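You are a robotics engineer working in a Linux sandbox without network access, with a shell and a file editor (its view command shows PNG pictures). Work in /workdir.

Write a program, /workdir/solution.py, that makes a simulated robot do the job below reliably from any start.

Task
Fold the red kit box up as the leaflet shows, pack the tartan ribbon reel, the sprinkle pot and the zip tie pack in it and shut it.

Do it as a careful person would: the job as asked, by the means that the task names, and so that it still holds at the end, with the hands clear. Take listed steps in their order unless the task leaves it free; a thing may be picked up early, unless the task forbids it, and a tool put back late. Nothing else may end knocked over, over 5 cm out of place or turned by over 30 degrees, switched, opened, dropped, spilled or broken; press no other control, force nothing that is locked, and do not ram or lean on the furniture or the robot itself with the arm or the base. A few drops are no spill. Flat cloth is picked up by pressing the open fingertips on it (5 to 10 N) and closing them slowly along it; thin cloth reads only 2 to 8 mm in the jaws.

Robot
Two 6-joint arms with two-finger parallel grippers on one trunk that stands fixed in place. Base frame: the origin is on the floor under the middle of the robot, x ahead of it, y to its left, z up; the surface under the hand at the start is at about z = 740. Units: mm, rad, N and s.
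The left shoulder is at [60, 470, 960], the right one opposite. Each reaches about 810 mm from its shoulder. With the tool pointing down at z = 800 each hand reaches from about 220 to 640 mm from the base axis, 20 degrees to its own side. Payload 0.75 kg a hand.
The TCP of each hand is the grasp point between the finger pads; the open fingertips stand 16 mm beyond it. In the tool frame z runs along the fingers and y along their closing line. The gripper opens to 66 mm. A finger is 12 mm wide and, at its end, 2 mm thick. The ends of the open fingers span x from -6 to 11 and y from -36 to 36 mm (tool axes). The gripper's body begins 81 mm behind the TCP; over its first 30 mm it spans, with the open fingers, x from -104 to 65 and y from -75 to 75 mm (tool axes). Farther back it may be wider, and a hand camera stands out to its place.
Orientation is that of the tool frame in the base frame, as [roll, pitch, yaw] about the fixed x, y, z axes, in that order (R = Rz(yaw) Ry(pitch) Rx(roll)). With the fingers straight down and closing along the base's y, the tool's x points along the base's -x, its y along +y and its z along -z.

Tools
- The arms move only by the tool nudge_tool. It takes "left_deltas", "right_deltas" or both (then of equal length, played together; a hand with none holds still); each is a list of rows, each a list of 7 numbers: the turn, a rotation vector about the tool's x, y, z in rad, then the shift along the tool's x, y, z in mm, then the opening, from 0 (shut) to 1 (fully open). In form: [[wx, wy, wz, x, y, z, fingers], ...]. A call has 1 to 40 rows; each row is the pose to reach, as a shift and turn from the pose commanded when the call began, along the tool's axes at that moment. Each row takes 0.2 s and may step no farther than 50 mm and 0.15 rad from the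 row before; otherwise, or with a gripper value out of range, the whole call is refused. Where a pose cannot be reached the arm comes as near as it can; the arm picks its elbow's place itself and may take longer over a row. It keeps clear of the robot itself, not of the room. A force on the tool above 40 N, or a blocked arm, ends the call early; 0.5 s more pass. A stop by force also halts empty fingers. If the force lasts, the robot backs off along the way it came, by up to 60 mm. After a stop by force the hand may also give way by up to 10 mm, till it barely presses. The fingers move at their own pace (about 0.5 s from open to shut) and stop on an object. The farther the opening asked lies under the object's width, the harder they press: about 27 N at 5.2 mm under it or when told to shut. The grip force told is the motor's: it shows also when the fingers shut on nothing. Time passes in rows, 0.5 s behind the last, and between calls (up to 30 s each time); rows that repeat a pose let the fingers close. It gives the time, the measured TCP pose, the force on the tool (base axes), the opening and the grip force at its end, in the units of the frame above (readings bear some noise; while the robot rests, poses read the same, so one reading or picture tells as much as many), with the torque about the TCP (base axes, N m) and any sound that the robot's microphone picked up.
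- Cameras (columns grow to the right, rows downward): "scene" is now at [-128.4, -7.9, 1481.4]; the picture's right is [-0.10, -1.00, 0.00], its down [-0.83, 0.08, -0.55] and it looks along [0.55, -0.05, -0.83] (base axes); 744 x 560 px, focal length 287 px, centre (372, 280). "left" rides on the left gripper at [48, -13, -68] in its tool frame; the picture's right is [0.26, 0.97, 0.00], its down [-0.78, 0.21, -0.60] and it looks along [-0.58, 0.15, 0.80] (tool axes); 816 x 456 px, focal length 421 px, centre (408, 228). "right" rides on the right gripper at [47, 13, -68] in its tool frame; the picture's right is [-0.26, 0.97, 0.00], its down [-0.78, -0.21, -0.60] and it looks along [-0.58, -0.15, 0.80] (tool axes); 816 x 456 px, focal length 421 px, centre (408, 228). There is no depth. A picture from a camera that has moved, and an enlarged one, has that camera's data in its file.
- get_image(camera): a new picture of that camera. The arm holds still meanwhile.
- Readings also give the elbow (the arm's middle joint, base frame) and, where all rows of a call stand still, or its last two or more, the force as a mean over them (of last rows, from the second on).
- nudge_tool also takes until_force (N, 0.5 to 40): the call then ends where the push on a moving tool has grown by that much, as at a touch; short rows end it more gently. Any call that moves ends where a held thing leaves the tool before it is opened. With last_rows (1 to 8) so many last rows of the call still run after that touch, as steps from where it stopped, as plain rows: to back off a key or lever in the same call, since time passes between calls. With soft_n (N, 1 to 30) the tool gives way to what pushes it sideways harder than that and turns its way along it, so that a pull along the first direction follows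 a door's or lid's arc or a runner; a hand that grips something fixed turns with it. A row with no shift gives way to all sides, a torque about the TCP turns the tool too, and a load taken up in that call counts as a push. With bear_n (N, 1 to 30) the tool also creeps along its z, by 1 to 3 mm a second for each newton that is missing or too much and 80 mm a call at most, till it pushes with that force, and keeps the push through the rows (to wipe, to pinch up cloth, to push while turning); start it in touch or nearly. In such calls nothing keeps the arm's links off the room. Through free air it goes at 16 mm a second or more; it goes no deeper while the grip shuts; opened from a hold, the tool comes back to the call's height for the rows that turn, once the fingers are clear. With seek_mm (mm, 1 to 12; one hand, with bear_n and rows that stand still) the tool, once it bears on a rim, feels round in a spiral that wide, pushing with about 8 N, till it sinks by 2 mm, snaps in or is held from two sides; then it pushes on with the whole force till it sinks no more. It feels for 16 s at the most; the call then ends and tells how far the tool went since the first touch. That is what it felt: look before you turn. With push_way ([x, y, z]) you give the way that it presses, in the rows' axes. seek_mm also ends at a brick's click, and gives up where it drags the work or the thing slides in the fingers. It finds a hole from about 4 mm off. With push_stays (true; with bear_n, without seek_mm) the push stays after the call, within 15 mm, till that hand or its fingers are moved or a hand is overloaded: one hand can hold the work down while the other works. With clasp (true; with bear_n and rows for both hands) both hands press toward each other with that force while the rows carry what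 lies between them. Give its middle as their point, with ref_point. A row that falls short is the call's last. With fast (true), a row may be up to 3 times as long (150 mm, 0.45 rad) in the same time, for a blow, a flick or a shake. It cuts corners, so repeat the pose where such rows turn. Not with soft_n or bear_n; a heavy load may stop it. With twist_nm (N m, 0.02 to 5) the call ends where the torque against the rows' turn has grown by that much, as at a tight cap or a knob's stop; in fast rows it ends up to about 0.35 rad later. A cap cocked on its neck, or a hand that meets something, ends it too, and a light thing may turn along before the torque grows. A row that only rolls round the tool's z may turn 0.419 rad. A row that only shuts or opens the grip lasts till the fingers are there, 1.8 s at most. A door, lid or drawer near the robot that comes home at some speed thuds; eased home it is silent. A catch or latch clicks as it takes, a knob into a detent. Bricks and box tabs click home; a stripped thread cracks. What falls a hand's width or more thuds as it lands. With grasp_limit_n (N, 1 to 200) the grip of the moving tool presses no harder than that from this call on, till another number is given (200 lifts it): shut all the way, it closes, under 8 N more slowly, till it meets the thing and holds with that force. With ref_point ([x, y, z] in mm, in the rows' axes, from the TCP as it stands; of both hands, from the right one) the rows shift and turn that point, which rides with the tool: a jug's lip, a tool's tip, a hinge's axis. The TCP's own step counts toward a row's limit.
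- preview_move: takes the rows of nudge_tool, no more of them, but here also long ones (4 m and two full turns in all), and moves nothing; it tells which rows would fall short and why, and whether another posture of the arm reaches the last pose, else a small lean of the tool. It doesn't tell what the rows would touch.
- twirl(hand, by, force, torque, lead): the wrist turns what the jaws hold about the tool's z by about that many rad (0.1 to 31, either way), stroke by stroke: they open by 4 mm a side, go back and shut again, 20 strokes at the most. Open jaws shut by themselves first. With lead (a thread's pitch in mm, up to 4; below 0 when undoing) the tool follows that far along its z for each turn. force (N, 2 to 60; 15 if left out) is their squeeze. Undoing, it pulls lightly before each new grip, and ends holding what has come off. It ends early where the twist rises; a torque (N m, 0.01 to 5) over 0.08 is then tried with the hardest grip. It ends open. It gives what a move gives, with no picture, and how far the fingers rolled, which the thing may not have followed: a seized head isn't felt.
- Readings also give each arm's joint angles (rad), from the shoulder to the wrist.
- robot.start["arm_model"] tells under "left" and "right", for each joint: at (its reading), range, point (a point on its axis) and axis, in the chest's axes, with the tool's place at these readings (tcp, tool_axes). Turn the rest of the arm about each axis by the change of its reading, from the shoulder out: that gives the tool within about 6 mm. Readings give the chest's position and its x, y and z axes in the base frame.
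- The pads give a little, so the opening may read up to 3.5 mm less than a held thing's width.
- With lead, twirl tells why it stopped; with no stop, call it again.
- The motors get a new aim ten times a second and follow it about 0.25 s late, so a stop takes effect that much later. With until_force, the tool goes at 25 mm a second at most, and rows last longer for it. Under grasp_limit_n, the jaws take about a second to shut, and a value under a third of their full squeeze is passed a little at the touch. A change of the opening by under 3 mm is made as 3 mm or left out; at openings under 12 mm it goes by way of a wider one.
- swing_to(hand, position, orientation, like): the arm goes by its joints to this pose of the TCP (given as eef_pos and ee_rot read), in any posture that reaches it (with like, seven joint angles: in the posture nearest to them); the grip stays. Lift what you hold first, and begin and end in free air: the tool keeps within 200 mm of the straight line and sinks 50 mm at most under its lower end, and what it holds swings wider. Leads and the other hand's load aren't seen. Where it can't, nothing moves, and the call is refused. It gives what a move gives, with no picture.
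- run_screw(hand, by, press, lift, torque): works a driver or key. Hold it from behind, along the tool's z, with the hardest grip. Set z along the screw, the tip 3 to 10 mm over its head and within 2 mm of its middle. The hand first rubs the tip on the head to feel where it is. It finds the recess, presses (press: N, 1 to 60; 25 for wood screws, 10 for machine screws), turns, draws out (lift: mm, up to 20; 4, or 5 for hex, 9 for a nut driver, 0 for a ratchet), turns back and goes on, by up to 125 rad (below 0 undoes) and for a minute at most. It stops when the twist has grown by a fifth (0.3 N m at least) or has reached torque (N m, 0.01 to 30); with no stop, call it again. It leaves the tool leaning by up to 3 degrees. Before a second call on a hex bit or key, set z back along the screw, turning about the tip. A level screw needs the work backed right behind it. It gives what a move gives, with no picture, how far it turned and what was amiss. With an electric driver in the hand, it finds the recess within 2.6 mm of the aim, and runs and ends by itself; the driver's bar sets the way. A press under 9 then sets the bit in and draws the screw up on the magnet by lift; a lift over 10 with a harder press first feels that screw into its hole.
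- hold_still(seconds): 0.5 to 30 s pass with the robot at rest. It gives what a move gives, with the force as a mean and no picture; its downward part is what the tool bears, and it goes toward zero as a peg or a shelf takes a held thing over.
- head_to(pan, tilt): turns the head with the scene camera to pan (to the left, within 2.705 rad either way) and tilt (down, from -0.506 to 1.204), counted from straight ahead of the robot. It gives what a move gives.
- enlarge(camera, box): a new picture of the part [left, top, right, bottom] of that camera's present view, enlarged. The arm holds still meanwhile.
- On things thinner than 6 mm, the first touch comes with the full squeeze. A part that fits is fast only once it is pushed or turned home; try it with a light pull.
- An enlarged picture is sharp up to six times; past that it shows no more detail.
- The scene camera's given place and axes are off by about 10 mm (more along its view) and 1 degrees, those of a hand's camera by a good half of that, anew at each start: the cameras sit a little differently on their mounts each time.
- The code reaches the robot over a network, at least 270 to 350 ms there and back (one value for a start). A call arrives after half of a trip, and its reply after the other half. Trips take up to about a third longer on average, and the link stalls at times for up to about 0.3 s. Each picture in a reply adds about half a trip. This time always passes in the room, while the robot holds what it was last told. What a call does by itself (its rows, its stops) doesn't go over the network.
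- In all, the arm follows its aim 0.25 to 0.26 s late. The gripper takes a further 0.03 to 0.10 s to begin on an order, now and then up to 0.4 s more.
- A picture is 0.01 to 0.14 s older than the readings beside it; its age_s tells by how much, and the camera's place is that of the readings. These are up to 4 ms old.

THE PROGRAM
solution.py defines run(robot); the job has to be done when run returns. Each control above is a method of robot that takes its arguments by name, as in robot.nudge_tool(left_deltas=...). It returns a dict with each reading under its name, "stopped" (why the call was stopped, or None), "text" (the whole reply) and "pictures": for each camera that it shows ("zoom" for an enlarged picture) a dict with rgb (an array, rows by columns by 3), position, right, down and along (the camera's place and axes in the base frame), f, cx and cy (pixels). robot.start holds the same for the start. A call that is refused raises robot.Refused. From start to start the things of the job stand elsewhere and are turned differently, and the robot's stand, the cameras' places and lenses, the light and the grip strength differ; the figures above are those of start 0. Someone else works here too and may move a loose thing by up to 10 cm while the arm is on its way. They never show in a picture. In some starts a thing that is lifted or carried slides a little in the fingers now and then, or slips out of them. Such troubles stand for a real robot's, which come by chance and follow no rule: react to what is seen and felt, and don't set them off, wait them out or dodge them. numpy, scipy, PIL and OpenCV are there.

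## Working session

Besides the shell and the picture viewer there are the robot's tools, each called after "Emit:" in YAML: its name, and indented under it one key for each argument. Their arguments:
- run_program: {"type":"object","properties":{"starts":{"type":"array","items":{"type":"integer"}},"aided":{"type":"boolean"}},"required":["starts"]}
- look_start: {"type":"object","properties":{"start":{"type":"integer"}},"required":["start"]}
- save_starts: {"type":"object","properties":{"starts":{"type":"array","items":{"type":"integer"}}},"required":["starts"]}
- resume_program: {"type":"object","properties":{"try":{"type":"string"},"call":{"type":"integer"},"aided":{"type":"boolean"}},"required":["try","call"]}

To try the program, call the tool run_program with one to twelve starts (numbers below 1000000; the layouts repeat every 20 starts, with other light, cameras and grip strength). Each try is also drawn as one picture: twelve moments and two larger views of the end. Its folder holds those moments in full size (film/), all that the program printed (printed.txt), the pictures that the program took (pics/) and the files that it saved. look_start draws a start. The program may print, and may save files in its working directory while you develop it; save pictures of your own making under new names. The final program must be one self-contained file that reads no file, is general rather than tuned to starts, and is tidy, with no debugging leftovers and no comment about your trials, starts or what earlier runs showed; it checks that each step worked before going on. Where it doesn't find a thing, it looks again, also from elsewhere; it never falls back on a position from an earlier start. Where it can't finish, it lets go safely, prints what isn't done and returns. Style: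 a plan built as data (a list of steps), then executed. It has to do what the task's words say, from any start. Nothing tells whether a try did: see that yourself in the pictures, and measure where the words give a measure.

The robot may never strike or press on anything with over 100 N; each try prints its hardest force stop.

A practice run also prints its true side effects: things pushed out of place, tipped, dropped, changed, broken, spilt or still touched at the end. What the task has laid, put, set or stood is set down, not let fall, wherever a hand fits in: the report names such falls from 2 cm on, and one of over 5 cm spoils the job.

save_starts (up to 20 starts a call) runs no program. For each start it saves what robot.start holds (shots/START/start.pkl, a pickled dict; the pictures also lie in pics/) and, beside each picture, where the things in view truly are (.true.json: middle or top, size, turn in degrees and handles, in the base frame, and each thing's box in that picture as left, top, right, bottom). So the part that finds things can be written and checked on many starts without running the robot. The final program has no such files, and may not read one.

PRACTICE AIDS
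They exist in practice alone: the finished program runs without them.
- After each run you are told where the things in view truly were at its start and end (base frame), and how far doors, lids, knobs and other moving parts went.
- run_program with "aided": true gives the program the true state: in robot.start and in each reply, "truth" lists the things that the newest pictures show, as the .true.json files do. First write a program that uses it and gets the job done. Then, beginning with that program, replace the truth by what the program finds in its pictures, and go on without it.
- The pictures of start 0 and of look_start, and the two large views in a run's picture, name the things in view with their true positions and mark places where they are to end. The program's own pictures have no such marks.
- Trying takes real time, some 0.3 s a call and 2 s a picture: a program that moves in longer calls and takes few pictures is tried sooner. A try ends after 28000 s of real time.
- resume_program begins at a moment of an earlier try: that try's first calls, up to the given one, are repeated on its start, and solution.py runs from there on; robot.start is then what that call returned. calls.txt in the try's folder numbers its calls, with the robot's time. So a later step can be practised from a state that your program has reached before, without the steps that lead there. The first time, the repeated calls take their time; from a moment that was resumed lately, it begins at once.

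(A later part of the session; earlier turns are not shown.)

```bash
cd /workdir && cat src/g_plan.py
```

```text
# ---------------------------------------------------------------------------- planning and moving
# A stroke is a list of keys in the box frame: a tool pose, the opening, the force to push
# with, the mm to go in a row and the rows to rest. A choice is one way to make a stroke.

Key = namedtuple('Key', 'T gap push step rest', defaults=(NOTHING, 6, 0))
Choice = namedtuple('Choice', 'cost hand keys tag spheres', defaults=(None,))
ASIDE = {'left': pose(DOWN, (340, 260, 960)), 'right': pose(DOWN, (340, -380, 960))}
PARKED = {'left': pose(DOWN, (330, 480, 1000)), 'right': pose(DOWN, (330, -560, 1000))}


def key(R, point, touch, *rest, **named):
    """The key that has the tool's point touch at a point of the box frame."""
    return Key(pose(R, np.asarray(point, float) - R @ touch), *rest, **named)


def lifted(k, height, step=12):
    return k._replace(T=shifted(k.T, height * UP), push=NOTHING, step=step, rest=0)


def drawn_back(k, length, step=12):
    return k._replace(T=shifted(k.T, -length * k.T[:3, 2]), push=NOTHING, step=step, rest=0)


def low_corner(R):
    """The x of the fingertip's edge that is lowest at this orientation."""
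    return TIP_X[0] if R[2, 0] > 0.02 else TIP_X[1] if R[2, 0] < -0.02 else tip()[0]


def leaning(lean, toward, flip):
    """The tool leaning back toward a bearing, with the jaws across the lean."""
    way = np.array([cos(toward), sin(toward), 0])
    return frame(-way * tan(lean) - UP, flip * cross(UP, way))


def bearing(B, hand, spot):
    """The direction of the hand's shoulder from a spot, in the box frame."""
    d = apply(inv(B), SHOULDER[hand])[:2] - spot
    return np.degrees(np.arctan2(d[1], d[0]))


def strain(q):
    """How awkward a posture is; infinite where it is of no use."""
    if margin(q) < 0.1 or q[2] < 0.35 or q[4] < 0.25:
        return np.inf
    excess = ((1.2 - q[2]) / 0.35, (0.62 - q[2]) / 0.1, (0.55 - q[4]) / 0.2,
              (0.35 - margin(q)) / 0.2, (abs(q[3]) - 0.8) / 0.6)
    return sum(max(0, e) ** 2 for e in excess)


class Room:
    """What the hands keep clear of when the box stands at B, but for the things to touch."""

    def __init__(self, job, B, touch=(), least=4):
        self.B, self.least = B, least
        blocks = [b for name, b in {**job.things, **job.items}.items() if name not in touch]
        self.things = len(blocks)
        blocks += [block._replace(pose=B @ block.pose) for block in job.packed.values()]
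        for name, F in zip(NAMES, places(job.angles)):
            corners = CORNERS[name]
            if name not in touch and apply(F, corners)[:, 2].max() > 6:
                blocks.append(Block(B @ F, corners.min(0), corners.max(0) + CARD * UP))
        self.poses, self.low, self.high = (np.array(column) for column in zip(*blocks))

    def distances(self, points):
        local = (points - self.poses[:, None, :3, 3]) @ self.poses[:, :3, :3]
        return block_distance(local, self.low[:, None], self.high[:, None]).min(1)

    def box_gap(self, angles):
        return self.distances(box_points(self.B, angles))[:self.things].min()

    def hand_gap(self, hand, T, gap):
        points = apply(T, hand_points(hand, gap))
        return min(self.distances(points).min(), points[24:, 2].min() - TABLE)

    def rate(self, choice):
        """The choice with the cost of its postures added, or None if it cannot be made."""
        postures, cost, gap = [], 0, np.inf
        for k in choice.keys:
            q = ik(choice.hand, self.B @ k.T)
            cost = max(cost, strain(q))
            if cost == np.inf or postures and np.abs(q - postures[-1]).max() > 1.5:
                return None
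            postures.append(q)
        some = [*zip(postures, choice.keys)][::-max(1, len(postures) // 8)]
        for k in choice.keys[:2] + [k for _, k in some]:
            gap = min(gap, self.hand_gap(choice.hand, self.B @ k.T, k.gap))
            if gap < self.least:
                return None
        return choice._replace(cost=choice.cost + cost + (max(0, 16 - gap) / 6) ** 2,
                               spheres=[(q, k.gap) for q, k in some])

    def rank(self, choices, count=60):
        best = sorted(filter(None, map(self.rate, choices)), key=lambda c: c.cost)[:count]
        return [c._replace(spheres=np.concatenate([arm_spheres(c.hand, *s) for s in c.spheres]))
                for c in best]


def best_pair(first, second, mismatch=lambda a, b: 0):
    """The cheapest two choices that the two hands can make together: cost and the two."""
    best = (np.inf, None, None)
    for a, b in product(first, second):
        cost = a.cost + b.cost + mismatch(a.tag, b.tag)
        if a.hand != b.hand and cost < best[0]:
            gap = sphere_gap(a.spheres, b.spheres)
            cost += np.inf if gap < 6 else (max(0, 35 - gap) / 12) ** 2
            best = min(best, (cost, a, b), key=lambda option: option[0])
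    return best


def route(job, hand, T, gap):
    """A free way to T, as the poses up and across, and those down."""
    room, other, start = Room(job, job.box), job.arms[OTHER[hand]].spheres(), job.arms[hand].goal()
    random = np.random.default_rng(job.attempt)
    detours = [[], [ASIDE[hand]], [PARKED[hand]]] + [
        [shifted(between(start, T, t), random.uniform((-120, -150, 0), (60, 150, 160)))]
        for t in random.uniform(size=40)]

    def spare(P):
        """How far the hand at P keeps from the things around it and from the other arm."""
        q = ik(hand, P)
        return np.array([room.hand_gap(hand, P, gap),
                         -np.inf if q is None else sphere_gap(arm_spheres(hand, q, gap), other)])

    def usable(P):
        q = ik(hand, P)
        return margin(q) > 0.06 and q[2] > 0.3

    def leg(E, height, clear):
        """The way from E up to a height: plumb, or else back along the tool's axis."""
        least = np.minimum((clear, 12), spare(E)) - 5
        for way in (UP, -E[:3, 2]):
            poses = line(E, shifted(E, max(0, height - E[2, 3]) / max(way[2], 0.6) * way), 23, 0.1)
            if usable(poses[-1]) and all((spare(P) > least).all() for P in poses):
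                return poses
        return None

    for clear in (14 if job.calibrated else 30, 5):
        legs = {height: (leg(start, height, clear), leg(T, height, clear))
                for height in (810, 840, 870, 910, 960, 1020, 1080)}
        for vias, (height, (up, down)) in product(detours, legs.items()):
            vias = [shifted(E, max(0, height - E[2, 3]) * UP) for E in vias]
            if not (up and down and all(map(usable, vias))):
                continue
            postures, across = [ik(hand, E) for E in (up[-1], *vias, down[-1])], []
            for a, b in zip(postures, postures[1:]):
                n = max(np.abs(b - a).max() / 0.11, count_steps(fk(hand, a), fk(hand, b), 38, 0.125))
                across += [fk(hand, q) for q in np.linspace(a, b, int(n) + 2)[1:]]
            if all((spare(P) > (clear, 8)).all() for P in across[:-1]):
                return up + across, down[-2::-1] + [T]
    raise Stuck(f'there is no free way for the {hand} hand')


def go(job, hand, T, gap, check=None):
    """Takes a hand through free air to T; check is called before it comes down."""
    arm = job.arms[hand]
    if np.abs(arm.solve(T) - arm.q).max() < 0.06 and not arm.adrift:
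        return stroke(job, hand, [Key(inv(job.box) @ T, gap, step=8)])
    across, down = route(job, hand, T, max(gap, arm.gap))
    path = [(P, arm.gap if k < 2 else gap, NOTHING) for k, P in enumerate(across + down)]
    arm.trim = np.zeros(6)
    if check or arm.adrift:
        job.play({hand: path[:len(across)]})
        path = path[len(across):]
    if arm.adrift:
        job.swing(hand, arm.goal())
    if check:
        check()
    job.play({hand: path})


def reach(job, hand, keys, check=None):
    go(job, hand, job.box @ keys[0].T, keys[0].gap, check)


def strokes(job, keys, braced=False, **options):
    """Takes each hand through its keys, all in the same time.

    In a braced stroke of one hand, the other, which holds the box down, pushes against it.
    """
    paths = {}
    for hand in keys:
        arm = job.arms[hand]
        arm.trim, path = np.zeros(6), [(arm.goal(), arm.gap, arm.push)]
        for k in keys[hand]:
            (A, gap, push), T, force = path[-1], job.box @ k.T, job.box[:3, :3] @ k.push
            n = max(count_steps(A, T, k.step, k.step / 90), int(norm(force - push) / 6 + .99))
            path += [(between(A, T, t), gap + (k.gap - gap) * t, push + (force - push) * t)
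                     for t in np.minimum(np.arange(1, n + 1 + k.rest) / n, 1)]
        paths[hand] = path[1:]
        if braced:
            holder = job.arms[OTHER[hand]]
            paths[holder.hand] = [
                (holder.goal(), holder.gap, holder.push * UP - 0.6 * push * (X + Y))
                for *_, push in path[1:]]
    n = max(map(len, paths.values()))
    job.play({hand: [path[int(np.ceil((k + 1) * len(path) / n)) - 1] for k in range(n)]
              for hand, path in paths.items()}, **options)


def stroke(job, hand, keys, **options):
    strokes(job, {hand: keys}, **options)


def present(job, hand):
    """The key that a hand is at."""
    arm = job.arms[hand]
    return Key(inv(job.box) @ arm.goal(), arm.gap, job.box[:3, :3].T @ arm.push)


def shortfall(job, hand):
    """By how much the fingertips have fallen short of their goal, in the box frame."""
    goal, there = apply(job.arms[hand].goal(), tip()), apply(job.where(hand), tip())
    return job.box[:3, :3].T @ (goal - there)


def settle(job, hand, tolerance=2, tries=2):
    """Leans on the joints until the hand is where it is meant to be."""
    arm = job.arms[hand]
    for _ in range(tries):
        if norm(shortfall(job, hand)) < tolerance:
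            break
        arm.trim = np.clip(arm.trim + arm.q - job.joints(hand), -.05, .05)
        job.play({hand: [(arm.goal(), arm.gap, arm.push)] * 2})


def let_go(job, *hands):
    """Eases off whichever of the hands is pressing, and lifts it."""
    for hand in hands:
        if norm(job.arms[hand].push) > 0:
            k = present(job, hand)
            stroke(job, hand, [lifted(k, 0), lifted(k, 25)])


def park(job, *hands):
    let_go(job, *hands)
    for hand in sorted(hands, key=lambda h: -job.arms[h].goal()[2, 3]):
        if count_steps(job.arms[hand].goal(), PARKED[hand], 20, 0.2) > 1:
            go(job, hand, PARKED[hand], job.arms[hand].gap)


def back_off(job):
    """Frees both hands after a mishap and brings them to their parking places."""
    for hand, arm in job.arms.items():
        k = Key(inv(job.box) @ job.where(hand), FULL_GAP, rest=3)
        if job.where(hand)[2, 3] < 980:
            for keys in ([k, drawn_back(k, 45, 9)], [k, lifted(k, 45)], [k]):
                try:
                    stroke(job, hand, keys, grasp_limit_n=200)
                    break
                except Stuck:
                    arm.q = job.joints(hand)
    for hand in SIGN:
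        try:
            park(job, hand)
        except Stuck:
            job.arms[hand].q = job.joints(hand)
        job.swing(hand, PARKED[hand])


def measure(job, guesses, *rivals):
    """Looks at creases, and takes the hands out of the view until the first can be seen."""
    idle = [hand for hand in SIGN if not job.arms[hand].push.any()]
    for hands in ((), idle[:1], idle, SIGN):
        park(job, *hands)
        try:
            if shows(job.look(guesses, *rivals), guesses):
                return
        except Stuck:
            pass
    raise Stuck('the box cannot be made out')


# ---------------------------------------------------------------------------- holding and sliding

def press_keys(R, spot, gap, force, level=CARD):
    touch = (low_corner(R), 0, TIP_Z)
    return [key(R, (*spot, level + 19), touch, gap), key(R, (*spot, level + 1), touch, gap),
            key(R, (*spot, level), touch, gap, -force * UP)]


def holds(job, B, hands, spots):
    """The ways to hold the box down with open fingertips at one of the spots (x, y, force)."""
    room, found, lightest = Room(job, B), [], min(spot[2] for spot in spots)
    for hand, (*spot, force) in product(hands, spots):
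        found += room.rank([
            Choice((lean / 45) ** 2 + (force - lightest) / 3, hand,
                   press_keys(leaning(lean, bearing(B, hand, spot) + swing, flip), spot, 60, force),
                   spot)
            for lean, swing, flip in product((12, 24, 34, 44), (-45, -20, 0, 25), (1, -1))], 14)
    return sorted(found, key=lambda choice: choice.cost)


def make_way(job, choice):
    """Takes the other hand off if it stands where this choice needs room."""
    other = OTHER[choice.hand]
    let_go(job, *SIGN)
    if sphere_gap(job.arms[other].spheres(), choice.spheres) < 30:
        go(job, other, ASIDE[other], job.arms[other].gap)


def hold_down(job, hold):
    make_way(job, hold)
    reach(job, hold.hand, hold.keys, job.check_box)
    stroke(job, hold.hand, hold.keys[1:3])
    job.check_box()


def sliders(job, goal):
    """Where to press to slide the box: with one hand if it needn't turn, or else with both."""
    room, arrived, ranked = Room(job, job.box), Room(job, goal), []
    reaches = {'left': (-30, -65) + (-130, -180) * int(job.angles['front wall'] < 5),
               'right': (30, 65) + (130, 230) * int(job.angles['back wall'] < 5)}
    turning = abs(heading(inv(job.box) @ goal)) > 0.1
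    for hand, ys in reaches.items():
        choices = []
        for spot, lean, swing, flip in product(product((-55, 0, 55), ys), (8, 20, 28, 36, 44),
                                               (-45, -20, 0, 30), (1, -1)):
            R = leaning(lean, bearing(job.box, hand, spot) + swing, flip)
            cost = (lean / 30) ** 2 + (-abs(spot[1]) if turning else np.hypot(*spot)) / 150
            choices.append(Choice(cost, hand, press_keys(R, spot, 0, 11), spot))
        ranked.append(room.rank(filter(None, map(arrived.rate, choices)), 40))
    if turning:
        return list(filter(None, best_pair(*ranked)[1:]))
    return sorted(ranked[0] + ranked[1], key=lambda choice: choice.cost)[:1]


def slide(job, goal, choices):
    """Slides the box over the table under the fingertips."""
    hands, start = [choice.hand for choice in choices], job.box
    make_way(job, choices[0])
    park(job, *(hand for hand in SIGN if hand not in hands))
    for choice in choices:
        reach(job, choice.hand, choice.keys, job.check_box if choice is choices[-1] else None)
    strokes(job, {choice.hand: choice.keys[1:] for choice in choices})
    for _ in range(3):
        if len(hands) == 1:
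            goal = pose(job.box[:3, :3], goal[:3, 3])
        way = line(np.eye(4), inv(job.box) @ goal, 25, 0.1)
        grips = {hand: present(job, hand) for hand in hands}
        if not all(Room(job, goal, NAMES, 0).rate(Choice(0, hand, [k], None))
                   for hand, k in grips.items()):
            break
        strokes(job, {hand: [k._replace(T=M @ k.T, step=12) for M in way]
                      for hand, k in grips.items()})
        job.box = goal
        job.look()
        if count_steps(job.box, goal, 4, 0.02) == 1 or count_steps(job.box, start, 4, 0.02) == 1:
            break
    eased = {hand: k._replace(T=shifted(k.T, -shortfall(job, hand) * (1, 1, 0)))
             for hand in hands for k in [present(job, hand)]}
    strokes(job, {hand: [k._replace(push=k.push / 2), lifted(k, 0), lifted(k, 25)]
                  for hand, k in eased.items()})


def arrange(job, home, planner, later={}, ease=1.5, enough=9):
    """Gives the planner's choices, after sliding the box near home if that serves them.

    later holds crease angles that also need room; ease is what it is worth not to slide.
    With each try the box may come closer to the things around it.
    """
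    def remoteness(B):
        turned = heading(B) % 360 - 180
        return (((B[0, 3] - home[0]) / 28) ** 2 + ((B[1, 3] - home[1]) / 70) ** 2
                + (turned / 7) ** 2)

    def clearance(B):
        room = Room(job, B)
        return min(room.box_gap(job.angles), room.box_gap({**job.angles, **later}))

    def better_place(yaws):
        best, effort, goal, tried = plan[0] + remoteness(job.box) - ease, plan[0], None, 0
        grid = product(home[0] + np.arange(-90, 31, 15), home[1] + np.arange(-180, 31, 12), yaws)
        for B in sorted((on_table(*spot) for spot in grid), key=remoteness):
            if effort < enough and remoteness(B) + effort > best or tried > 24 and best < np.inf:
                break
            if remoteness(B) < best and clearance(B) > least + 4:
                there, tried = planner(B)[0], tried + 1
                cost = there + remoteness(B) + max(0, 14 - clearance(B)) / 3
                if cost < best:
                    best, effort, goal = cost, there, B
        return goal

    least = max(1 - 4 * job.attempt, -10)
    for _ in range(2):
        plan = planner(job.box) if clearance(job.box) > least else (np.inf,)
        now = heading(job.box) % 360
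        for yaws in ([now if abs(now - yaw) < 2 else yaw for yaw in range(150, 201, 10)], [now]):
            goal = better_place(yaws)
            choices = goal is not None and sliders(job, goal)
            if choices:
                slide(job, goal, choices)
                plan = planner(job.box)
            if choices or goal is None:
                break
        if plan[0] < np.inf:
            return plan[1:]
    raise Stuck('the hands find no postures for it')


def askew(offset):
    """The cost of pushing along a line that misses the holding hand by this much."""
    return (offset / 20) ** 2 if abs(offset) < 45 else np.inf


def with_holder(job, work, touch, hands, spots, mismatch=lambda a, b: 0, least=4):
    """A planner for a stroke of one hand while the other holds the box down."""
    def planner(B):
        ranked = Room(job, B, touch, least).rank(work(B) if callable(work) else work)
        helpers = [hand for hand in hands if any(choice.hand != hand for choice in ranked)]
        return best_pair(ranked, holds(job, B, helpers, spots), mismatch)
    return planner
```

```bash
cd /workdir && cat src/i_walls.py
```

```text
# ---------------------------------------------------------------------------- sides and ears
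# A flat panel offers nothing to grip. One finger's inner face is pressed against its edge
# and lifts it by friction; the crease keeps enough of that bend for the tip to get under.

OVERBEND = {'side': (164, 168), 'ear': (147, 156), 'wing': (166, 172), 'flap': (105, 125)}


def overbend(job, name):
    """How far to bend a crease so that it springs back to its angle; farther with each try."""
    first, most = OVERBEND[name.split()[-1]]
    return min(first + 5 * job.attempt, most)


def scooper(u, lean, flip, tilt=4.5):
    """Makes keys for the finger whose inner face pushes an edge that points along u."""
    R = frame(-u * tan(tilt) - cross(UP, u) * tan(lean) - UP, flip * u)

    def make(p, push=NOTHING, step=6, gap=62, rest=0):
        touch = (low_corner(R), flip * gap / 2, TIP_Z)
        return key(R, (p[0], p[1], max(p[2], -1)), touch, gap, push, step, rest)
    return make


def arc(u, angle):
    return cos(angle) * u + sin(angle) * UP


def crack_keys(make, hinge, u, length, force):
    """Lifts a flat panel by the friction at its edge."""
    edge = hinge + length * u - 2.5 * UP
    keys = [make(edge + 7 * u + 32 * UP), make(edge + 7 * u, -3 * UP, 5, rest=1),
            make(edge, -force / 2 * u - 3 * UP, 2), make(edge, -force * u - 2 * UP, 2)]
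    for a, step in ((75 / length, 0.5), (300 / length, 2.3),
                    *product((7, 13, 19, 25, 32), [length / 22])):
        out, normal = arc(u, a), arc(u, a + 90)
        push = min(1, a / 13) * 230 / length * normal - force * (1 - a / 120) * out
        keys.append(make(hinge + length * out - 2.3 * normal, push, step))
    return keys


def behind(F, edge, u, depth, tilt=4.5):
    """Where a fingertip bears a panel (pose F, lying along u when flat), and its way to push."""
    out, normal = F[:3, :3] @ u, F[:3, 2]
    if out @ u < sin(tilt + 1):
        return apply(F, edge) - depth * out, normal
    return apply(F, edge) - depth * arc(u, 89 - tilt), arc(u, 184.5 - tilt)


def side_strokes(side, y, later, lean, flip, now=0, top=164, force=18):
    """The strokes that crack a side's crease, leave its edge, bend it over, press, come back.

    On the side next to the robot the hand leans over with the card as it presses.
    """
    u, name = SIGN[side] * X, f'{side} side'
    make, edge = scooper(u, SIGN[side] * lean, flip), 146.6 * u + later * Y

    def at(a):
        return behind(place(name, {name: a}), edge, u, 11)

    def pushing(a, push, tilt=0):
        point, way = at(a)
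        tilted = scooper(u, SIGN[side] * lean, flip, 4.5 + tilt * (side == 'right'))
        return tilted(point, push * way, 5, 62 - a / 6)

    crack = crack_keys(make, 96.4 * u + y * Y + CARD / 2 * UP, u, 50.2, force)
    leave = [crack[-1]._replace(push=crack[-1].push / 4), crack[0]._replace(step=8)]
    if now < 25:
        over = [make(edge + 7 * u + 30 * UP), make(edge + 7 * u - UP, -2 * UP, 5, rest=1),
                make(edge - UP, -8 * u - UP, 3)]
    else:
        over = [make(at(now)[0] + 10 * u + z * UP, gap=44) for z in (36, 0)]
    over += [pushing(*stage) for stage in (
        (20, 9), (30, 8), (45, 7), (60, 6), (75, 6), (90, 6), (105, 7), (120, 8), (135, 8, 2),
        (146, 5, 6)) if stage[0] > now]
    press = [pushing(*stage)._replace(rest=2) for stage in (
        (155, 5, 10), (top, 8, 12), (top, 13, 14.5), (top, 18, 17), (top, 23, 19.5))]
    back = [make(point, step=10, gap=40) for point in
            (at(125)[0], at(100)[0], at(78)[0], 116 * u + later * Y + 66 * UP)]
    return crack, leave, over, press, back


def fold_side(job, side):
    name, ys = f'{side} side', (-80, -40, 0, 40, 80)
    now, top = job.angles[name], overbend(job, name)
    ways = {(hand, tag): side_strokes(side, *tag, now, top)
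            for hand, y, on, lean, flip in product(SIGN, ys, (0, 45, 90), (0, 4, 8), (1, -1))
            for tag in [(y, np.clip(y + on * SIGN[hand], -85, 85), lean * SIGN[hand], flip)]}

    def work(B):
        room = Room(job, B, family(name), 2)
        for (hand, tag), (crack, leave, over, press, back) in ways.items():
            alone = room.rate(Choice((tag[2] / 3) ** 2 + abs(tag[1] - tag[0]) / 60, hand,
                                     [press[0], press[-1], *back], tag))
            if alone:
                yield alone._replace(keys=(crack + leave) * int(now <= 3) + over)

    spots = list(product(SIGN[side] * np.array((-45, -15, 15)), (-120, *ys), [21]))
    planner = with_holder(job, work, family(name), SIGN, spots,
                          lambda tag, spot: askew(tag[0] - spot[1]), least=2)
    work, hold = arrange(job, (384 + 14 * SIGN[side], -90), planner, {name: 90})
    hold_down(job, hold)
    for force in (18, 20, 22, 24) * int(now <= 3):
        crack, leave = side_strokes(side, *work.tag, force=force)[:2]
        reach(job, work.hand, crack)
        stroke(job, work.hand, crack[1:], braced=True)
        borne = job.reading(work.hand, 'grasp_force') > 0.8
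        stroke(job, work.hand, leave, braced=True)
        job.look()
        if borne:
            break
    over, press, back = ways[work.hand, work.tag][2:]
    reach(job, work.hand, over)
    stroke(job, work.hand, over[1:], braced=True)
    let_go(job, hold.hand)
    go(job, hold.hand, ASIDE[hold.hand], hold.keys[0].gap)
    for k in press:
        if norm(job.reading(work.hand, 'wrist_force')) > 33:
            job.wait(20)
            continue
        stroke(job, work.hand, [k])
        if k is not press[0] and shortfall(job, work.hand)[2] > -3:
            break
    job.wait(12)
    stroke(job, work.hand, back)
    job.angles.update(zip(family(name), (90, -30, -30)))


def ear_keys(side, end, back, leans, yaws, flip, now, top):
    """Pushes an ear round, low down, while the tool leans back toward a bearing and turns along.

    leans and yaws give the tool's first and last.
    """
    s, e = SIGN[side], 1 if end == 'back' else -1

    def way(a):
        return np.array([-s * sin(a), e * cos(a), 0])

    def at(a, z, step=7, rest=0):
        yaw = np.interp(a, (10, 120), yaws)
        toward = -tan(np.interp(a, (-40, 80), leans)) * np.array([cos(back), sin(back), 0])
        lag, normal = max(a, 0) - yaw, way(max(a, 0) + 90)
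        clear = 0.14 + (0.38 if flip * s * e * lag > 0 else 0.23) * abs(sin(lag))
        R = frame(toward + normal * max(0, clear - toward @ normal) - UP, -flip * way(yaw + 90))
        point = (s * 96.4, e * 98.3, z + 12) + 42 * way(a) - 3 * way(a + 90)
        return key(R, point, tip(58, flip), 58, step=step, rest=rest)

    keys = [at(now - 20, 56), at(now - 20, 5)]
    keys += [at(a, np.interp(a, (50, top), (5, -3))) for a in np.linspace(now, top, 10)]
    return keys + [at(top, -4, rest=20), at(120, -6), at(95, -8), at(66, -8), at(66, 56, 12)]


def fold_ear(job, side, end):
    name, s, e = f'{side} {end} ear', SIGN[side], 1 if end == 'back' else -1

    def work(B):
        for hand, yaws, leans, flip in product(
                SIGN, product((0, 20), (60, 75, 88)),
                ((0, 0), (20, 20), (8, 27), (14, 35), (18, 41), (35, 35)), (1, -1)):
            keys = ear_keys(side, end, bearing(B, hand, (96 * s, 98 * e)), leans, yaws, flip,
                            job.angles[name], overbend(job, name))
            cost = abs(yaws[1] - 75) / 30 + (leans[1] / 25) ** 2 + (leans[0] != leans[1]) / 2
            yield Choice(cost, hand, keys, None)

    levers = {(x, y): np.hypot(x - 96 * s, y - 98 * e)
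              for x, y in product((-50, 0, 50), (-130, -55, 0, 55))}
    spots = [(*spot, max(7, lever / 10 - 12)) for spot, lever in levers.items() if lever > 110]
    planner = with_holder(job, work, (name, f'{side} side'), SIGN, spots)
    work, hold = arrange(job, (370, -90), planner, ease=3)
    hold_down(job, hold)
    reach(job, work.hand, work.keys)
    stroke(job, work.hand, work.keys[1:])


# ---------------------------------------------------------------------------- the rolled front wall

FRONT = ROLL + ('right front ear', 'left front ear')
TUCKED = dict(zip(ROLL, (90, 84, 96)))
BASE_SPOTS = list(product((0, 20, 45), (30, 65), [15]))


def rolled(angles):
    return place('inner wall', dict(zip(ROLL, angles)))


def front_strokes(x, lean, flip, tilts, force=11):
    """The strokes that come up to the inner wall's edge, pry it up and push the front panels over.

    The tool's tilt falls from the first of tilts to the second while prying, so that the elbow
    does the lifting; the shoulder of a stretched arm is too weak for it.
    """
    end, make = 210.5 if 35 < abs(x) < 71 else 207.5, scooper(-Y, lean, flip, tilts[0])

    def at(angles, depth, push, step):
        tilt = np.interp(sum(angles), (0, 44, 96), tilts)
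        point, way = behind(rolled(angles), (x, -end, 0), -Y, depth + end - 207.5, tilt)
        return scooper(-Y, lean, flip, tilt)(point, push * way + min(push, 1.5) * UP, step)

    come = [make((x, -end - 9, 40)), make((x, -end - 9, -1), -3 * UP, 6, rest=1),
            make((x, -end, -1), force * (0.9 * Y - 0.25 * UP), 2)]
    pry = [at(angles, depth, force, 3) for angles, depth in (
        ((2, 1, 1), 1), ((4, 4, 3), 1), ((7, 7, 5), 2), ((12, 11, 7), 3), ((22, 14, 8), 4))]
    over = [at(*stage) for stage in (
        ((40, 24, 10), 8, 5, 7), ((56, 30, 10), 12, 4, 7), ((68, 36, 10), 14, 4, 7),
        ((45, 26, 6), 14, 0, 12), ((26, 20, 2), 14, 0, 12), ((12, 14, 0), 14, 0, 12))]
    return come, pry, over + [make((x, -end - 12, 50), step=12)]


def scoop_front(job, tag, wanted):
    """Between the keys of the prying, the force on the jaws tells how hard the finger bears."""
    (come, pry, over), force = front_strokes(*tag), 11
    reach(job, 'left', come)
    stroke(job, 'left', come[1:], braced=True)
    for n in range(len(pry)):
        borne = 2 * job.reading('left', 'grasp_force')
        force = force + np.clip(0.7 * (wanted - borne), -3, 3 - n) if borne > 4 else 5
        k, lag = front_strokes(*tag, force)[1][n], max(0, shortfall(job, 'left')[2])
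        stroke(job, 'left', [k._replace(T=shifted(k.T, lag * UP))], braced=True)
    stroke(job, 'left', over, braced=True)


def front_is_up(job):
    return job.angles['front wall'] + job.angles['wall top'] > 20


def raise_front(job):
    liked = 30 if job.attempt % 2 else 22
    work = [Choice((lean / 4) ** 2 + (x / 60) ** 2 + (tilts[0] != liked) * (0.5 + job.attempt), 'left',
                   sum(front_strokes(x, lean, flip, tilts), []), (x, lean, flip, tilts))
            for x, lean, flip, tilts in product((-20, 0, 20, 53), (0, 4, 8), (1, -1),
                                                ((22, 14, 22), (30, 20, 36)))]
    planner = with_holder(job, work, FRONT, ['right'], [(x, y, 19) for x, y, _ in BASE_SPOTS],
                          lambda tag, spot: askew(tag[0] - spot[0]))
    work, hold = arrange(job, (350, -90), planner)
    hold_down(job, hold)
    for force in (15, 12, 16, 13):
        scoop_front(job, work.tag, force)
        job.look({'front wall': (0, 45), 'wall top': (0, 24)})
        if front_is_up(job):
            break


def jaws(outer, inner, tilt, flip, push=NOTHING, step=5):
    """The key with the fingertips at two points and the tool tilted about the line between."""
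    y = unit(np.subtract(inner, outer))
    R = turn(y, tilt) @ frame(y * y[2] - UP, flip * y)
    return key(R, np.add(outer, inner) / 2, tip(), norm(np.subtract(inner, outer)), push, step)


def tuck_keys(x, tilt, flip, sprung):
    """One finger stands the front wall up; the other rolls the inner wall over and down.

    It first presses close behind the wall top, so that this crease is bent before the next,
    and at last it rises a little, so that the tabs don't jam on the base. The final two keys
    pinch the walls together and drag the tabs down into their slots.
    """
    def astride(inner, lean, gap, push=NOTHING, step=6):
        return jaws(inner - gap * arc(Y, lean), inner, tilt, flip, push, step)

    stages = [((25, 30, 0), 30, 38, 30, 2), ((45, 38, 0), 32, 45, 54, 2),
              ((65, 42, 2), 36, 45, 54, 2), ((83, 46, 4), 36, 45, 54, 2),
              ((89, 56, 8), 26, 38, 38, 4), ((89, 72, 10), 17, 30, 29, 8),
              ((89, 90, 14), 14, 22, 24, 12), ((89, 90, 28), 24, 14, 31, 7),
              ((89, 88, 44), 32, 5, 34, 6)]
    if sprung:
        keys = [astride(np.array([x, -122, 112]), 40, 52)]
        stages[:5] = ((50, 55, 30), 24, 40, 52, 0), ((70, 55, 30), 24, 40, 50, 2), (
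            (87, 56, 24), 22, 38, 42, 3)
    else:
        keys = [astride(np.array([x, *p]), 24, 0.5, step=9) for p in ((-205, 80), (-200, 34))]
    for angles, down, lean, gap, force in stages:
        F = rolled(angles)
        push = force * unit(F[:3, 2] - UP) + 3 * Y * (force > 4)
        keys.append(astride(apply(F, (x, -159.5 - down, 0)), lean, gap, push))
    for outer, inner, force in (((-105, 24), (-68, 22), 4), ((-105, 10), (-68, 8), 1),
                                ((-105, 6), (-80, 5.5), 0), ((-106, 6), (-91, 7), 0),
                                ((-103, 1), (-93, 1), 17)):
        keys.append(jaws((x, *outer), (x, *inner), tilt, flip, -force * UP, 4))
    return keys[:-1] + [keys[-2]._replace(gap=0, rest=5), keys[-1]._replace(gap=0, step=2, rest=2)]


def look_at_roll(job):
    if job.clicks > 1:
        job.angles.update(TUCKED)
    measure(job, {'front wall': (0, 96), 'wall top': (0, 96), 'inner wall': (0, 112)})


def roll_is_down(job):
    return (job.clicks > 1 and job.levelled and job.angles['front wall'] > 82
            and job.angles['wall top'] > 60)


def roll_down(job, keys):
    """Rolls the inner wall down and works its tabs into their slots, pinching hard and lightly."""
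    reach(job, 'left', keys)
    stroke(job, 'left', keys[1:-3])
    low = keys[-1]._replace(push=-10 * UP, rest=8)
    for squeeze, part in ((200, keys[-3:]), (6, [low]), (200, [low]), (5, [low]), (2, [low])) * 3:
        stroke(job, 'left', part, grasp_limit_n=squeeze)
        if job.clicks > 1:
            break
    home, wide = job.reading('left', 'opening') < 13, low._replace(gap=60)
    stroke(job, 'left', [lifted(low, 0), lifted(wide, 9, 2)._replace(rest=2)])
    stroke(job, 'left', [lifted(wide, 75)], grasp_limit_n=200)
    if not home:
        job.angles.update(zip(ROLL, (50, 50, 60)))
        raise Stuck('the inner wall does not come home')
    job.angles.update(TUCKED)
    job.look()


def press_home(job, hold):
    """Presses the wall top level, and harder if the tabs have not yet clicked."""
    work = [Choice((lean / 10) ** 2 + (x / 40) ** 2, 'left',
                   press_keys(leaning(lean, -90, flip), (x, -96.5), 30, 14, 54), None)
            for x, lean, flip in product((0, 30), (0, 12, 24), (1, -1))]
    work = best_pair(Room(job, job.box, FRONT).rank(work), [hold])[1]
    if work is None:
        raise Stuck('the hand finds no posture for pressing the tabs')
    reach(job, 'left', work.keys)
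    stroke(job, 'left', work.keys[1:2])
    for force in (15, 20, 25):
        stroke(job, 'left', [work.keys[2]._replace(push=-force * UP, rest=3)])
        if job.clicks > 1:
            break
    job.levelled = True
    let_go(job, 'left')


def tuck_front(job):
    sprung = job.angles['front wall'] > 44
    work = [Choice((x / 20) ** 2 + (tilt / 12) ** 2, 'left', tuck_keys(x, tilt, flip, sprung), x)
            for x, tilt, flip in product((0, 20), (0, 12, -12, 22, -22), (1, -1))]
    work, hold = arrange(job, (360, -90), with_holder(job, work, FRONT, ['right'], BASE_SPOTS))
    hold_down(job, hold)
    if job.clicks < 2 or job.levelled:
        roll_down(job, work.keys)
    press_home(job, hold)
```

```bash
cd /workdir && cat src/k_items.py; cat dev/lg.sh; cat dev/x_raise.py; cat dev/harness.py; ls runs | tail -12
```

```text
# ---------------------------------------------------------------------------- packing
# job.items has the loose items in the base frame, job.packed those in the box in its frame.

SLOTS = {'tartan ribbon reel': (-32, 42), 'sprinkle pot': (-36, -31), 'zip tie pack': (41, 8)}
INSIDE = Block(np.eye(4), (-86, -64, -20), (86, 97, 50))
SQUEEZE, CARRY_HEIGHT = 9, 72


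def is_round(name):
    return ITEMS[name].block.high[0] == ITEMS[name].block.high[1]


def footprint(name, T):
    return apply(T, circle(ITEMS[name].block.high[0], 0)[0] if is_round(name)
                 else ITEMS[name].marks[0].rim)


def overhang(name, T):
    """How far an item at T in the box frame stands out of the room that the closing lid leaves."""
    return block_distance(footprint(name, T), INSIDE.low, INSIDE.high).max()


def note_item(job, name, block):
    job.items.pop(name, None)
    job.packed.pop(name, None)
    within = block._replace(pose=inv(job.box) @ block.pose)
    if roll_is_down(job) and overhang(name, within.pose) < 2:
        job.packed[name] = within
    else:
        job.items[name] = block


def spot_items(job, names, near, view=None, span=150):
    """Looks for items around a place, by default with the scene camera; gives those found."""
    corners = np.array(list(product(*np.add.outer(near, (-span, span)), [TABLE])))
    view, found = view or job.zoom(corners, 8), []
    for name in names:
        spans = [*np.add.outer(near, np.arange(-span, span, 3.5)),
                 [0] if is_round(name) else np.arange(0, 180, 8)]
        block, merit = spot_shape(view, ITEMS[name], spans, (3, 2, 1.5))
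        if merit > 0.8:
            note_item(job, name, block)
            found.append(name)
    return found


def find_item(job, name):
    """Finds an item where it last was, or else anywhere on the table, also from a hand."""
    park(job, *SIGN)
    measure(job, {})
    places = [job.items[name].pose[:2, 3]] if name in job.items else []
    places += [job.box[:2, 3], *product((330, 580), (330, 80, -170, -420))]
    if any(spot_items(job, [name], near) for near in places):
        return
    for x, y in places:
        hand = 'left' if y > -100 else 'right'
        R = leaning(25, bearing(np.eye(4), hand, (x, y)), 1)
        try:
            go(job, hand, pose(R, (x, y, TABLE) - 170 * R[:, 2]), FULL_GAP)
        except Stuck:
            continue
        found = spot_items(job, [name], (x, y), job.hand_view(hand))
        park(job, hand)
        if found:
            return
    raise Stuck(f'the {name} is not to be seen')


def grasp_key(name, T, lean, flip, play):
    """The open hand around an item at T, leaning back along the item's x."""
    _, half, height = ITEMS[name].block.high
    k = key(leaning(lean, 0, flip), (height / 2 + 4) * UP, tip() - 9 * UP,
            min(2 * half + play, FULL_GAP), step=5)
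    return k._replace(T=T @ k.T)


def viewing(k):
    """The key from which the hand's camera sees the item of a grasp key from the side."""
    return Key(shifted(k.T, k.T[:3, :3] @ (25, 0, -65)), FULL_GAP)


def detour(name, slot):
    return norm(slot[:2, 3] - SLOTS[name]) / 12 + abs(heading(slot) + 90) / 20


def free_slots(job, name):
    """Places in the box where the item has room, the ones nearest its own slot first."""
    slots = [pose(turn(UP, yaw), (*np.add(SLOTS[name], shift), CARD))
             for shift in product(range(-96, 97, 8), repeat=2)
             for yaw in ([-90] if is_round(name) else [-90, -70, -45, 0, -135])]
    return sorted((T for T in slots if overhang(name, T) < -7 and all(
        block_distance(apply(inv(block.pose), footprint(name, T)), block.low, block.high).min() > 5
        for block in job.packed.values())), key=partial(detour, name))


def pack_planner(job, name):
    """A planner for picking an item up and setting it down in the box, level all the way."""
    slots, near = free_slots(job, name), 5 if len(job.packed) < len(ITEMS) - 1 else 24
    slots = slots[:near] + slots[near + job.attempt::len(slots) // 20 + 1] * int(job.attempt > 1)

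    def turned(B, T, swings):
        if not is_round(name):
            return [T, T @ pose(turn(UP, 180), NOTHING)]
        return [pose(turn(UP, bearing(B, 'left', T[:2, 3]) + s), T[:3, 3]) for s in swings]

    def planner(B):
        room, best = Room(job, B, (name, 'tray'), 3), (np.inf, None, None)
        for lean, flip in ((0, 1), (0, -1), (14, -1), (26, -1), (36, -1)):
            picks = room.rank([
                Choice((lean / 25) ** 2, 'left', [viewing(k), k], None)
                for T in turned(B, inv(B) @ job.items[name].pose, (0, -30, 30, -60, 60))
                for k in [grasp_key(name, T, lean, flip, 22)]], 3)
            drops = room.rank([
                Choice(detour(name, slot), 'left', [lifted(k, CARRY_HEIGHT), k], slot)
                for slot in slots * bool(picks) for T in turned(B, slot, (0, -25, 25))
                for k in [grasp_key(name, T, lean, flip, 10)]], 3)
            for pick, drop in product(picks, drops):
                way = line(lifted(pick.keys[1], CARRY_HEIGHT).T, drop.keys[0].T, 30, 0.2)
                keys = [pick.keys[1]._replace(T=T) for T in way]
                carry = room.rate(Choice(pick.cost + drop.cost, 'left', keys, None))
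                if carry and carry.cost < best[0]:
                    best = (carry.cost, pick, drop)
        return best
    return planner


def aim_at_item(job, name, k):
    """Corrects a grasp key by what the hand's camera sees from above the item."""
    job.wait(0.6)
    old = job.items[name].pose
    spans = [*np.add.outer(old[:2, 3], np.arange(-18, 19, 2.0)),
             heading(old) + (np.zeros(1) if is_round(name) else np.arange(-12, 13, 3.0))]
    block, merit = spot_shape(job.hand_view('left'), ITEMS[name], spans, (2.5, 1.5, 1))
    if merit < 0.55 or norm(block.pose[:2, 3] - old[:2, 3]) > 15:
        raise Moved(f'the {name} has moved')
    job.items[name] = block
    return k._replace(T=inv(job.box) @ block.pose @ inv(old) @ job.box @ k.T)


def in_hand(job, name):
    return abs(job.reading('left', 'opening') + 2 - 2 * ITEMS[name].block.high[1]) < 6


def set_down(job, k):
    """Carries the held item over to where the key has it, sets it down and lets go."""
    closed, here = k._replace(gap=0), present(job, 'left')
    over = [lifted(c, k.T[2, 3] + CARRY_HEIGHT - c.T[2, 3], step)
            for c, step in ((here, 8), (closed, 12))]
    stroke(job, 'left', over, carrying=True)
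    job.check_box()
    stroke(job, 'left', [lifted(closed, 10, 8), closed._replace(push=-3 * UP, step=3, rest=2)],
           carrying=True)
    stroke(job, 'left', [k._replace(rest=3), lifted(k, CARRY_HEIGHT)], grasp_limit_n=200)


def pack(job, name):
    if name not in job.items:
        return
    pick, drop = arrange(job, (335, -70), pack_planner(job, name), ease=8 if job.packed else 1.5)
    park(job, 'right')
    reach(job, 'left', pick.keys)
    grasp = aim_at_item(job, name, pick.keys[1])
    stroke(job, 'left', [drawn_back(grasp, 50, 8), drawn_back(grasp, 30, 8), grasp])
    if shortfall(job, 'left')[2] < -7:
        raise Stuck('a finger has come down on it')
    settle(job, 'left')
    stroke(job, 'left', [grasp._replace(gap=0, rest=8)], grasp_limit_n=SQUEEZE)
    if not in_hand(job, name):
        raise Stuck('it is not in the fingers')
    origin = job.box @ grasp.T
    try:
        set_down(job, drop.keys[1])
    except Stuck:
        if in_hand(job, name) and job.arms['left'].gap == 0:
            set_down(job, grasp._replace(T=inv(job.box) @ origin))
        raise
    job.items[name] = job.items[name]._replace(pose=job.box @ drop.tag)
#!/bin/bash
# lg.sh RUN [from-text] : compact log (no plain looks)
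f=$(ls -d /workdir/runs/$1*)/log.txt
awk -v p="$2" 'p==""||index($0,p){on=1} on' $f | grep -v -E '^  look [0-9]+ [-0-9. ]+(err [-0-9. ]+)?$' | sed -E 's/ err [-0-9.]+ [-0-9.]+ [-0-9.]+ / /; s/ cpu [0-9.]+$//' | cut -c1-${3:-170}
def work_on_lid(job, work, ease=5):
    keys=hold_for_lid(job, work, ease)[0].keys
    stroke(job,'right',keys[1:4]); out=[]
    for k in keys[4:14]:
        stroke(job,'right',[k]); job.call('get_image',camera='scene'); A=_TR['A']
        out.append('%s:%.0f,%.0f,%.0f'%(_short(apply(inv(job.box)@job.where('right'),tip(62,1))[1:]),A['back wall'],A['lid'],A['flap']))
    _print(' '.join(out)); raise _Enough()

# ---- dev harness
import pickle as _pk, base64 as _b64, time as _time, traceback as _tb
np.set_printoptions(suppress=True,linewidth=200,precision=1)
_L=open('log.txt','w'); _D=open('detail.txt','w'); _SH=[]; _N=[0]; _TR={'A':dict(FLAT),'B':None,'raw':None}
def LOG(*a): print(*a,file=_L,flush=True); print(*a,file=_D,flush=True)
def _tname(n): return n[12:].replace('lid flap','flap').replace('lid wing','wing')
def _ab(n): return ''.join(w[0] for w in n.split())
def _short(t): return '(%.0f,%.0f)'%tuple(t[:2,3]) if isinstance(t,np.ndarray) and t.ndim==2 else '('+','.join(_short(v) for v in t)+')' if isinstance(t,(tuple,list,np.ndarray)) else str(t) if isinstance(t,str) or t is None else '%g'%round(float(t),1)
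def _xyh(B): return '%.0f %.0f %.1f'%(B[0,3],B[1,3],heading(B)%360)
def _truth(truth,B):
    A=_TR['A']; T={_tname(t['name']):t for t in truth if t['name'].startswith('red kit box')}
    for n,t in T.items():
        if 'now' in t: A[n]=t['now']
    ns=[n for n in T if n in FLAT and 'wing' not in n and 'ear' not in n]
    P=np.array([apply(place(n,A),PANELS[n].hinge) for n in ns]+[[0,0,1.5]]*('' in T)); Q=np.array([T[n]['pivot'] for n in ns]+([T['']['centre']] if '' in T else []))
    if len(P)>1 and B is not None: _TR['B']=on_table(*least_squares(lambda x:(apply(on_table(*x),P)-Q)[:,:2].ravel(),[*B[:2,3],heading(B)]).x)
    _TR['raw']=truth
_call=Job.call
def _c(self,name,**kw):
    try: r=_call(self,name,**kw)
    except Stuck as e: _N[0]+=1; LOG('   #',_N[0],e,self.reply.get('stopped') or '',[(h[0],apply(inv(self.box)@self.where(h),tip()).round().tolist()) for h in self.arms if self.box is not None]); raise
    _N[0]+=1
    if r.get('truth'): _truth(r['truth'],self.box)
    if 'pictures' in r and r['pictures']:
        p=list(r['pictures'].values())[0]
        _SH.append(dict(n=_N[0],cam=kw.get('camera'),zoom=name=='enlarge',png=cv2.imencode('.png',p['rgb'])[1].tobytes(),pic={k:v for k,v in p.items() if k!='rgb'},truth=r.get('truth'),box=self.box,angles=dict(self.angles),mount=self.scene_mount,
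            reply={k:v for k,v in self.reply.items() if k not in('pictures','text','truth')},arms={h:dict(a.__dict__) for h,a in self.arms.items()}))
    elif 't' in r:
        extra=[l for l in r['text'].split('\n') if not l.startswith(('t:','left_','right_','chest','head','stops so')) and 'joints allow' not in l]
        if extra: LOG('   #',_N[0],extra)
        if self.box is not None:
            Bi=inv(self.box); I=lambda v:' '.join('%.0f'%x for x in v); o='%d %s t%.0f'%(_N[0],name[:4],r['t'])
            for h,a in self.arms.items():
                if h+'_deltas' in kw or a.push.any() or kw.get('hand')==h:
                    o+=' | %s%s at %s short %s push %s F %s gap %.0f grip %.1f'%(h[0],len(kw.get(h+'_deltas',[])),I(apply(Bi@self.where(h),tip())),I(shortfall(self,h)),I(Bi[:3,:3]@a.push),I(Bi[:3,:3]@r[h+'_wrist_force']),r[h+'_opening'],r[h+'_grasp_force'])
            _print(o,file=_D,flush=True)
    return r
Job.call=_c
_look=Job.look
def _lk(self,guesses={},*a,**k):
    t=_time.process_time()
    try: seen=_look(self,guesses,*a,**k)
    except Stuck as e: LOG('  look',_N[0],'FAILED',e); _SH[-1]['guesses']=guesses; raise
    _SH[-1]['guesses']=guesses; B=_TR['B']; A=_TR['A']
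    s=' '.join('%s%s%.0f'%(_ab(n),'=' if n in seen else '?',self.angles[n])+('/%.0f'%A[n] if B is not None else '') for n in HINGES if n in guesses or B is not None and abs(A[n]-self.angles[n])>5)
    LOG('  look',_N[0],_xyh(self.box),'' if B is None else 'err %.1f %.1f %.1f'%(*(self.box-B)[:2,3],(heading(self.box)-heading(B)+180)%360-180),s)
    return seen
Job.look=_lk
_arr=arrange
def arrange(job,*a,**k):
    t=_time.process_time(); r=_arr(job,*a,**k)
    LOG('  plan',_N[0],*['%s %.1f %s'%(c.hand[0],c.cost,_short(c.tag)) for c in r],'cpu %.1f'%(_time.process_time()-t)); return r
_slide=slide
def slide(job,goal,ch): LOG('  slide',_N[0],_xyh(job.box),'->',_xyh(goal),[c.hand[0]+_short(c.tag) for c in ch]); return _slide(job,goal,ch)
def _plain(v):
    if isinstance(v,Block): return ('Block',*v)
    if isinstance(v,dict): return {k:_plain(x) for k,x in v.items()}
    return v
def _fancy(v):
    if isinstance(v,tuple) and len(v)==4 and isinstance(v[0],str): return Block(*v[1:])
    if isinstance(v,dict): return {k:_fancy(x) for k,x in v.items()}
    return v
def _mark(job,text):
    st={k:_plain(v) for k,v in job.__dict__.items() if k not in('robot','reply','scene','arms')}
    st.update(arms={h:dict(a.__dict__) for h,a in job.arms.items()},scene={k:v for k,v in job.scene.__dict__.items() if k in('f','centre','camera','size')},N=_N[0],text=text,TA=dict(_TR['A']),order=_ORDER[0],reply={k:v for k,v in job.reply.items() if k not in('pictures','truth')})
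    _pk.dump(st,open('state_%d.pkl'%_N[0],'wb'))
_ORDER=[None]
def _restore(robot):
    sts=[_pk.loads(_b64.b64decode(s)) for s in STATE]
    r=robot.hold_still(seconds=0.5)
    st=sts[0] if len(sts)==1 else min(sts,key=lambda s:abs(s['reply']['t']-r['t'])/10+norm(np.subtract(s['reply']['left_eef_pos'],r['left_eef_pos']))+norm(np.subtract(s['reply']['right_eef_pos'],r['right_eef_pos'])))
    st['N']+=r is not robot.start; job=Job.__new__(Job); _N[0]=st.pop('N'); text=st.pop('text'); _TR['A']=st.pop('TA'); _ORDER[0]=st.pop('order'); arms=st.pop('arms'); sc=st.pop('scene')
    job.__dict__.update({k:_fancy(v) for k,v in st.items()}); job.robot=robot; job.arms={}; m=re.search(r'stops so far: (\d+)',job.reply['text']+r['text']); job.stops=int(m[1]) if m else 0
    if 't' in robot.start: job.reply=robot.start
    for h,d in arms.items(): job.arms[h]=Arm.__new__(Arm); job.arms[h].__dict__.update({'adrift':False,**d})
    job.scene=View.__new__(View); job.scene.__dict__.update(sc); return job,text
_att=attempt
class _Enough(Exception): pass
def attempt(job,step):
    if STOP and STOP in step.text: _mark(job,step.text); LOG('STOP',_N[0]); raise _Enough()
    LOG(step.text.upper(),'try',job.attempt,'call',_N[0],'t %.0f'%job.reply['t']); _mark(job,step.text)
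    return _att(job,step)
_print=print
def print(*a,**k):
    if 'file' not in k: LOG('  !!',_N[0],*a)
    _print(*a,**k)
def run(robot):
    job=None
    try:
        if STATE: job,text=_restore(robot)
        else: job,text=Job(robot),None
        undone=execute(job,PREPARATION)
        if not undone:
            if _ORDER[0] is None: _ORDER[0]=job.box
            B,job.box=job.box,_ORDER[0]; steps=make_plan(job); job.box=B; names=[s.text for s in steps]
            if 'EXTRA' in globals(): EXTRA(job)
            text={'roll the inner wall down':'tuck the inner wall in','click the tabs home':'tuck the inner wall in'}.get(text,text)
            undone=execute(job,steps[names.index(text) if text in names else 0:])
        if undone: print('NOT DONE',undone[0].text); back_off(job)
    except _Enough: pass
    except Exception: print(_tb.format_exc()[-900:])
    finally:
        LOG('END',_N[0],'t %.0f cpu %.0f'%(job.reply['t'],_time.process_time())); _pk.dump(_SH,open('shots.pkl','wb'))
_spot=spot_shape
def spot_shape(view,shape,*a):
    b,m=_spot(view,shape,*a); n=[k for k,v in ITEMS.items() if v is shape]
    t=[t for t in _TR['raw'] or [] if n and t['name']==n[0]]
    LOG('  spot',_N[0],n[0][:6] if n else 'thing',_xyh(b.pose),'merit %.2f'%m,'err %.1f %.1f yaw %.0f tilt %s'%(*(b.pose[:2,3]-t[0]['centre'][:2]),(heading(b.pose)-t[0]['yaw']+90)%180-90 if not is_round(n[0]) else 0,t[0].get('tilt')) if t else '')
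    return b,m
_fa=fit_arms
_LASTFIT=[0]
def fit_arms(*a): _LASTFIT[0]=_fa(*a); return _LASTFIT[0]
_cal=calibrate
def _calib(job):
    _cal(job); LOG('  calib %.2f'%_LASTFIT[0],*[(h[0],np.degrees(a.offsets).round(1).tolist(),a.tool[:3,3].round(1).tolist()) for h,a in job.arms.items()],list(job.things))
PREPARATION[0]=PREPARATION[0]._replace(act=_calib)
107_start136
107_start137
107_start138
107_start139
108_start139
109_start139
110_start139
111_start139
112_start139
113_start137
114_start137
115_start134
```

```bash
cd /workdir && for r in runs/107_* runs/102_*; do echo "$(basename $r): $(awk '/^LIFT THE LID/{on=1} /^FOLD THE RIGHT WING/{on=0} on' $r/log.txt | grep -E 'look.*(bw|l=)|RAISE' | sed -E 's/.*err [-0-9.]+ [-0-9.]+ [-0-9.]+ //; s/RAISE.*/R/' | grep -oE '(bw[=?][-0-9]+/[-0-9]+|\bl[=?][-0-9]+/[-0-9]+|^R)' | tr '\n' ' ')"; done; bash dev/lg.sh 114 | tail; ls runs/113* runs/114* runs/115*
```

```text
107_start130: bw=-1/0 l=3/2 bw=-1/0 l=4/2 R bw=32/35 l=15/28 
107_start131: bw=-1/0 l=3/2 bw=-1/0 l=4/2 bw=-1/0 l=4/2 R bw=30/34 l=18/33 
107_start132: bw=-2/0 l=4/2 bw=-2/0 l=4/3 R bw=32/36 l=16/29 
107_start133: bw=-2/0 l=4/2 bw=-2/0 l=4/3 R bw=29/33 l=19/34 
107_start134: bw=-1/0 l=3/2 R bw=31/34 l=17/30 
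107_start135: bw=-1/0 l=3/2 bw=-1/0 l=3/2 R bw=29/34 l=19/14 
107_start136: bw=-2/0 l=4/2 bw=-2/0 l=4/3 R bw=31/34 l=18/34 
107_start137: bw=-2/0 l=3/2 bw=-2/0 l=3/2 bw=-2/0 l=3/2 bw=-2/0 l=4/2 bw=-2/0 l=4/3 R bw=29/33 l=19/37 
107_start138: bw=-2/0 l=4/2 bw=-1/0 l=4/2 bw=-2/0 l=4/2 R bw=26/30 l=18/34 
107_start139: bw=-1/0 l=4/3 R bw=31/36 l=18/30 
102_start120: bw=-2/0 l=2/-0 bw=-2/0 l=2/-0 bw=-3/0 l=2/-0 bw=-2/0 l=2/-0 bw=-3/0 l=2/-0 
102_start121: bw=-1/0 l=1/-0 bw=-1/0 l=1/-0 bw=-1/0 l=1/-0 bw=-1/0 l=1/-0 bw=-1/0 l=1/-0 
102_start122: bw=-1/-0 l=3/2 bw=-1/-0 l=4/2 R bw=28/34 l=20/13 
102_start123: bw=-1/0 l=3/2 bw=-1/0 l=4/3 R bw=33/35 l=15/29 
102_start124: 
102_start125: bw=-1/0 l=3/2 R bw=31/36 l=17/12 
102_start126: bw=-1/0 l=1/-0 bw=-1/0 l=1/-0 bw=-1/0 l=1/-0 bw=-1/0 l=1/-0 bw=-1/0 l=1/-0 
102_start127: bw=-1/0 l=1/-0 bw=-1/0 l=2/-0 bw=-1/0 l=1/-0 bw=-1/0 l=1/-0 bw=-1/0 l=1/-0 
102_start128: bw=-4/0 l=4/0 bw=-3/0 l=4/0 bw=-3/0 l=4/-0 bw=-3/0 l=4/-0 bw=-3/0 l=4/-0 
102_start129: bw=-1/0 l=1/-0 bw=-1/0 l=1/0 bw=-1/0 l=1/0 bw=-1/0 l=1/0 bw=-1/0 l=1/-0 
RAISE THE BACK WALL try 0 call 291 t 784
  plan 291 r 0.3 None l 2.8 (0,-40)
  look 294 377 -80 180.2 iw?96/91 lbe?101/85
  look 297 377 -80 180.1 iw?96/91 lbe?101/85
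END 319 t 826
runs/113_start137:
calls.txt
detail.txt
film
film.png
log.txt
pics
printed.txt
shots.pkl
solution.py
state_270.pkl
state_290.pkl
state_301.pkl

runs/114_start137:
calls.txt
detail.txt
film
film.png
log.txt
pics
printed.txt
shots.pkl
solution.py
state_291.pkl

runs/115_start134:
calls.txt
detail.txt
film
film.png
log.txt
pics
printed.txt
shots.pkl
solution.py
state_272.pkl
```

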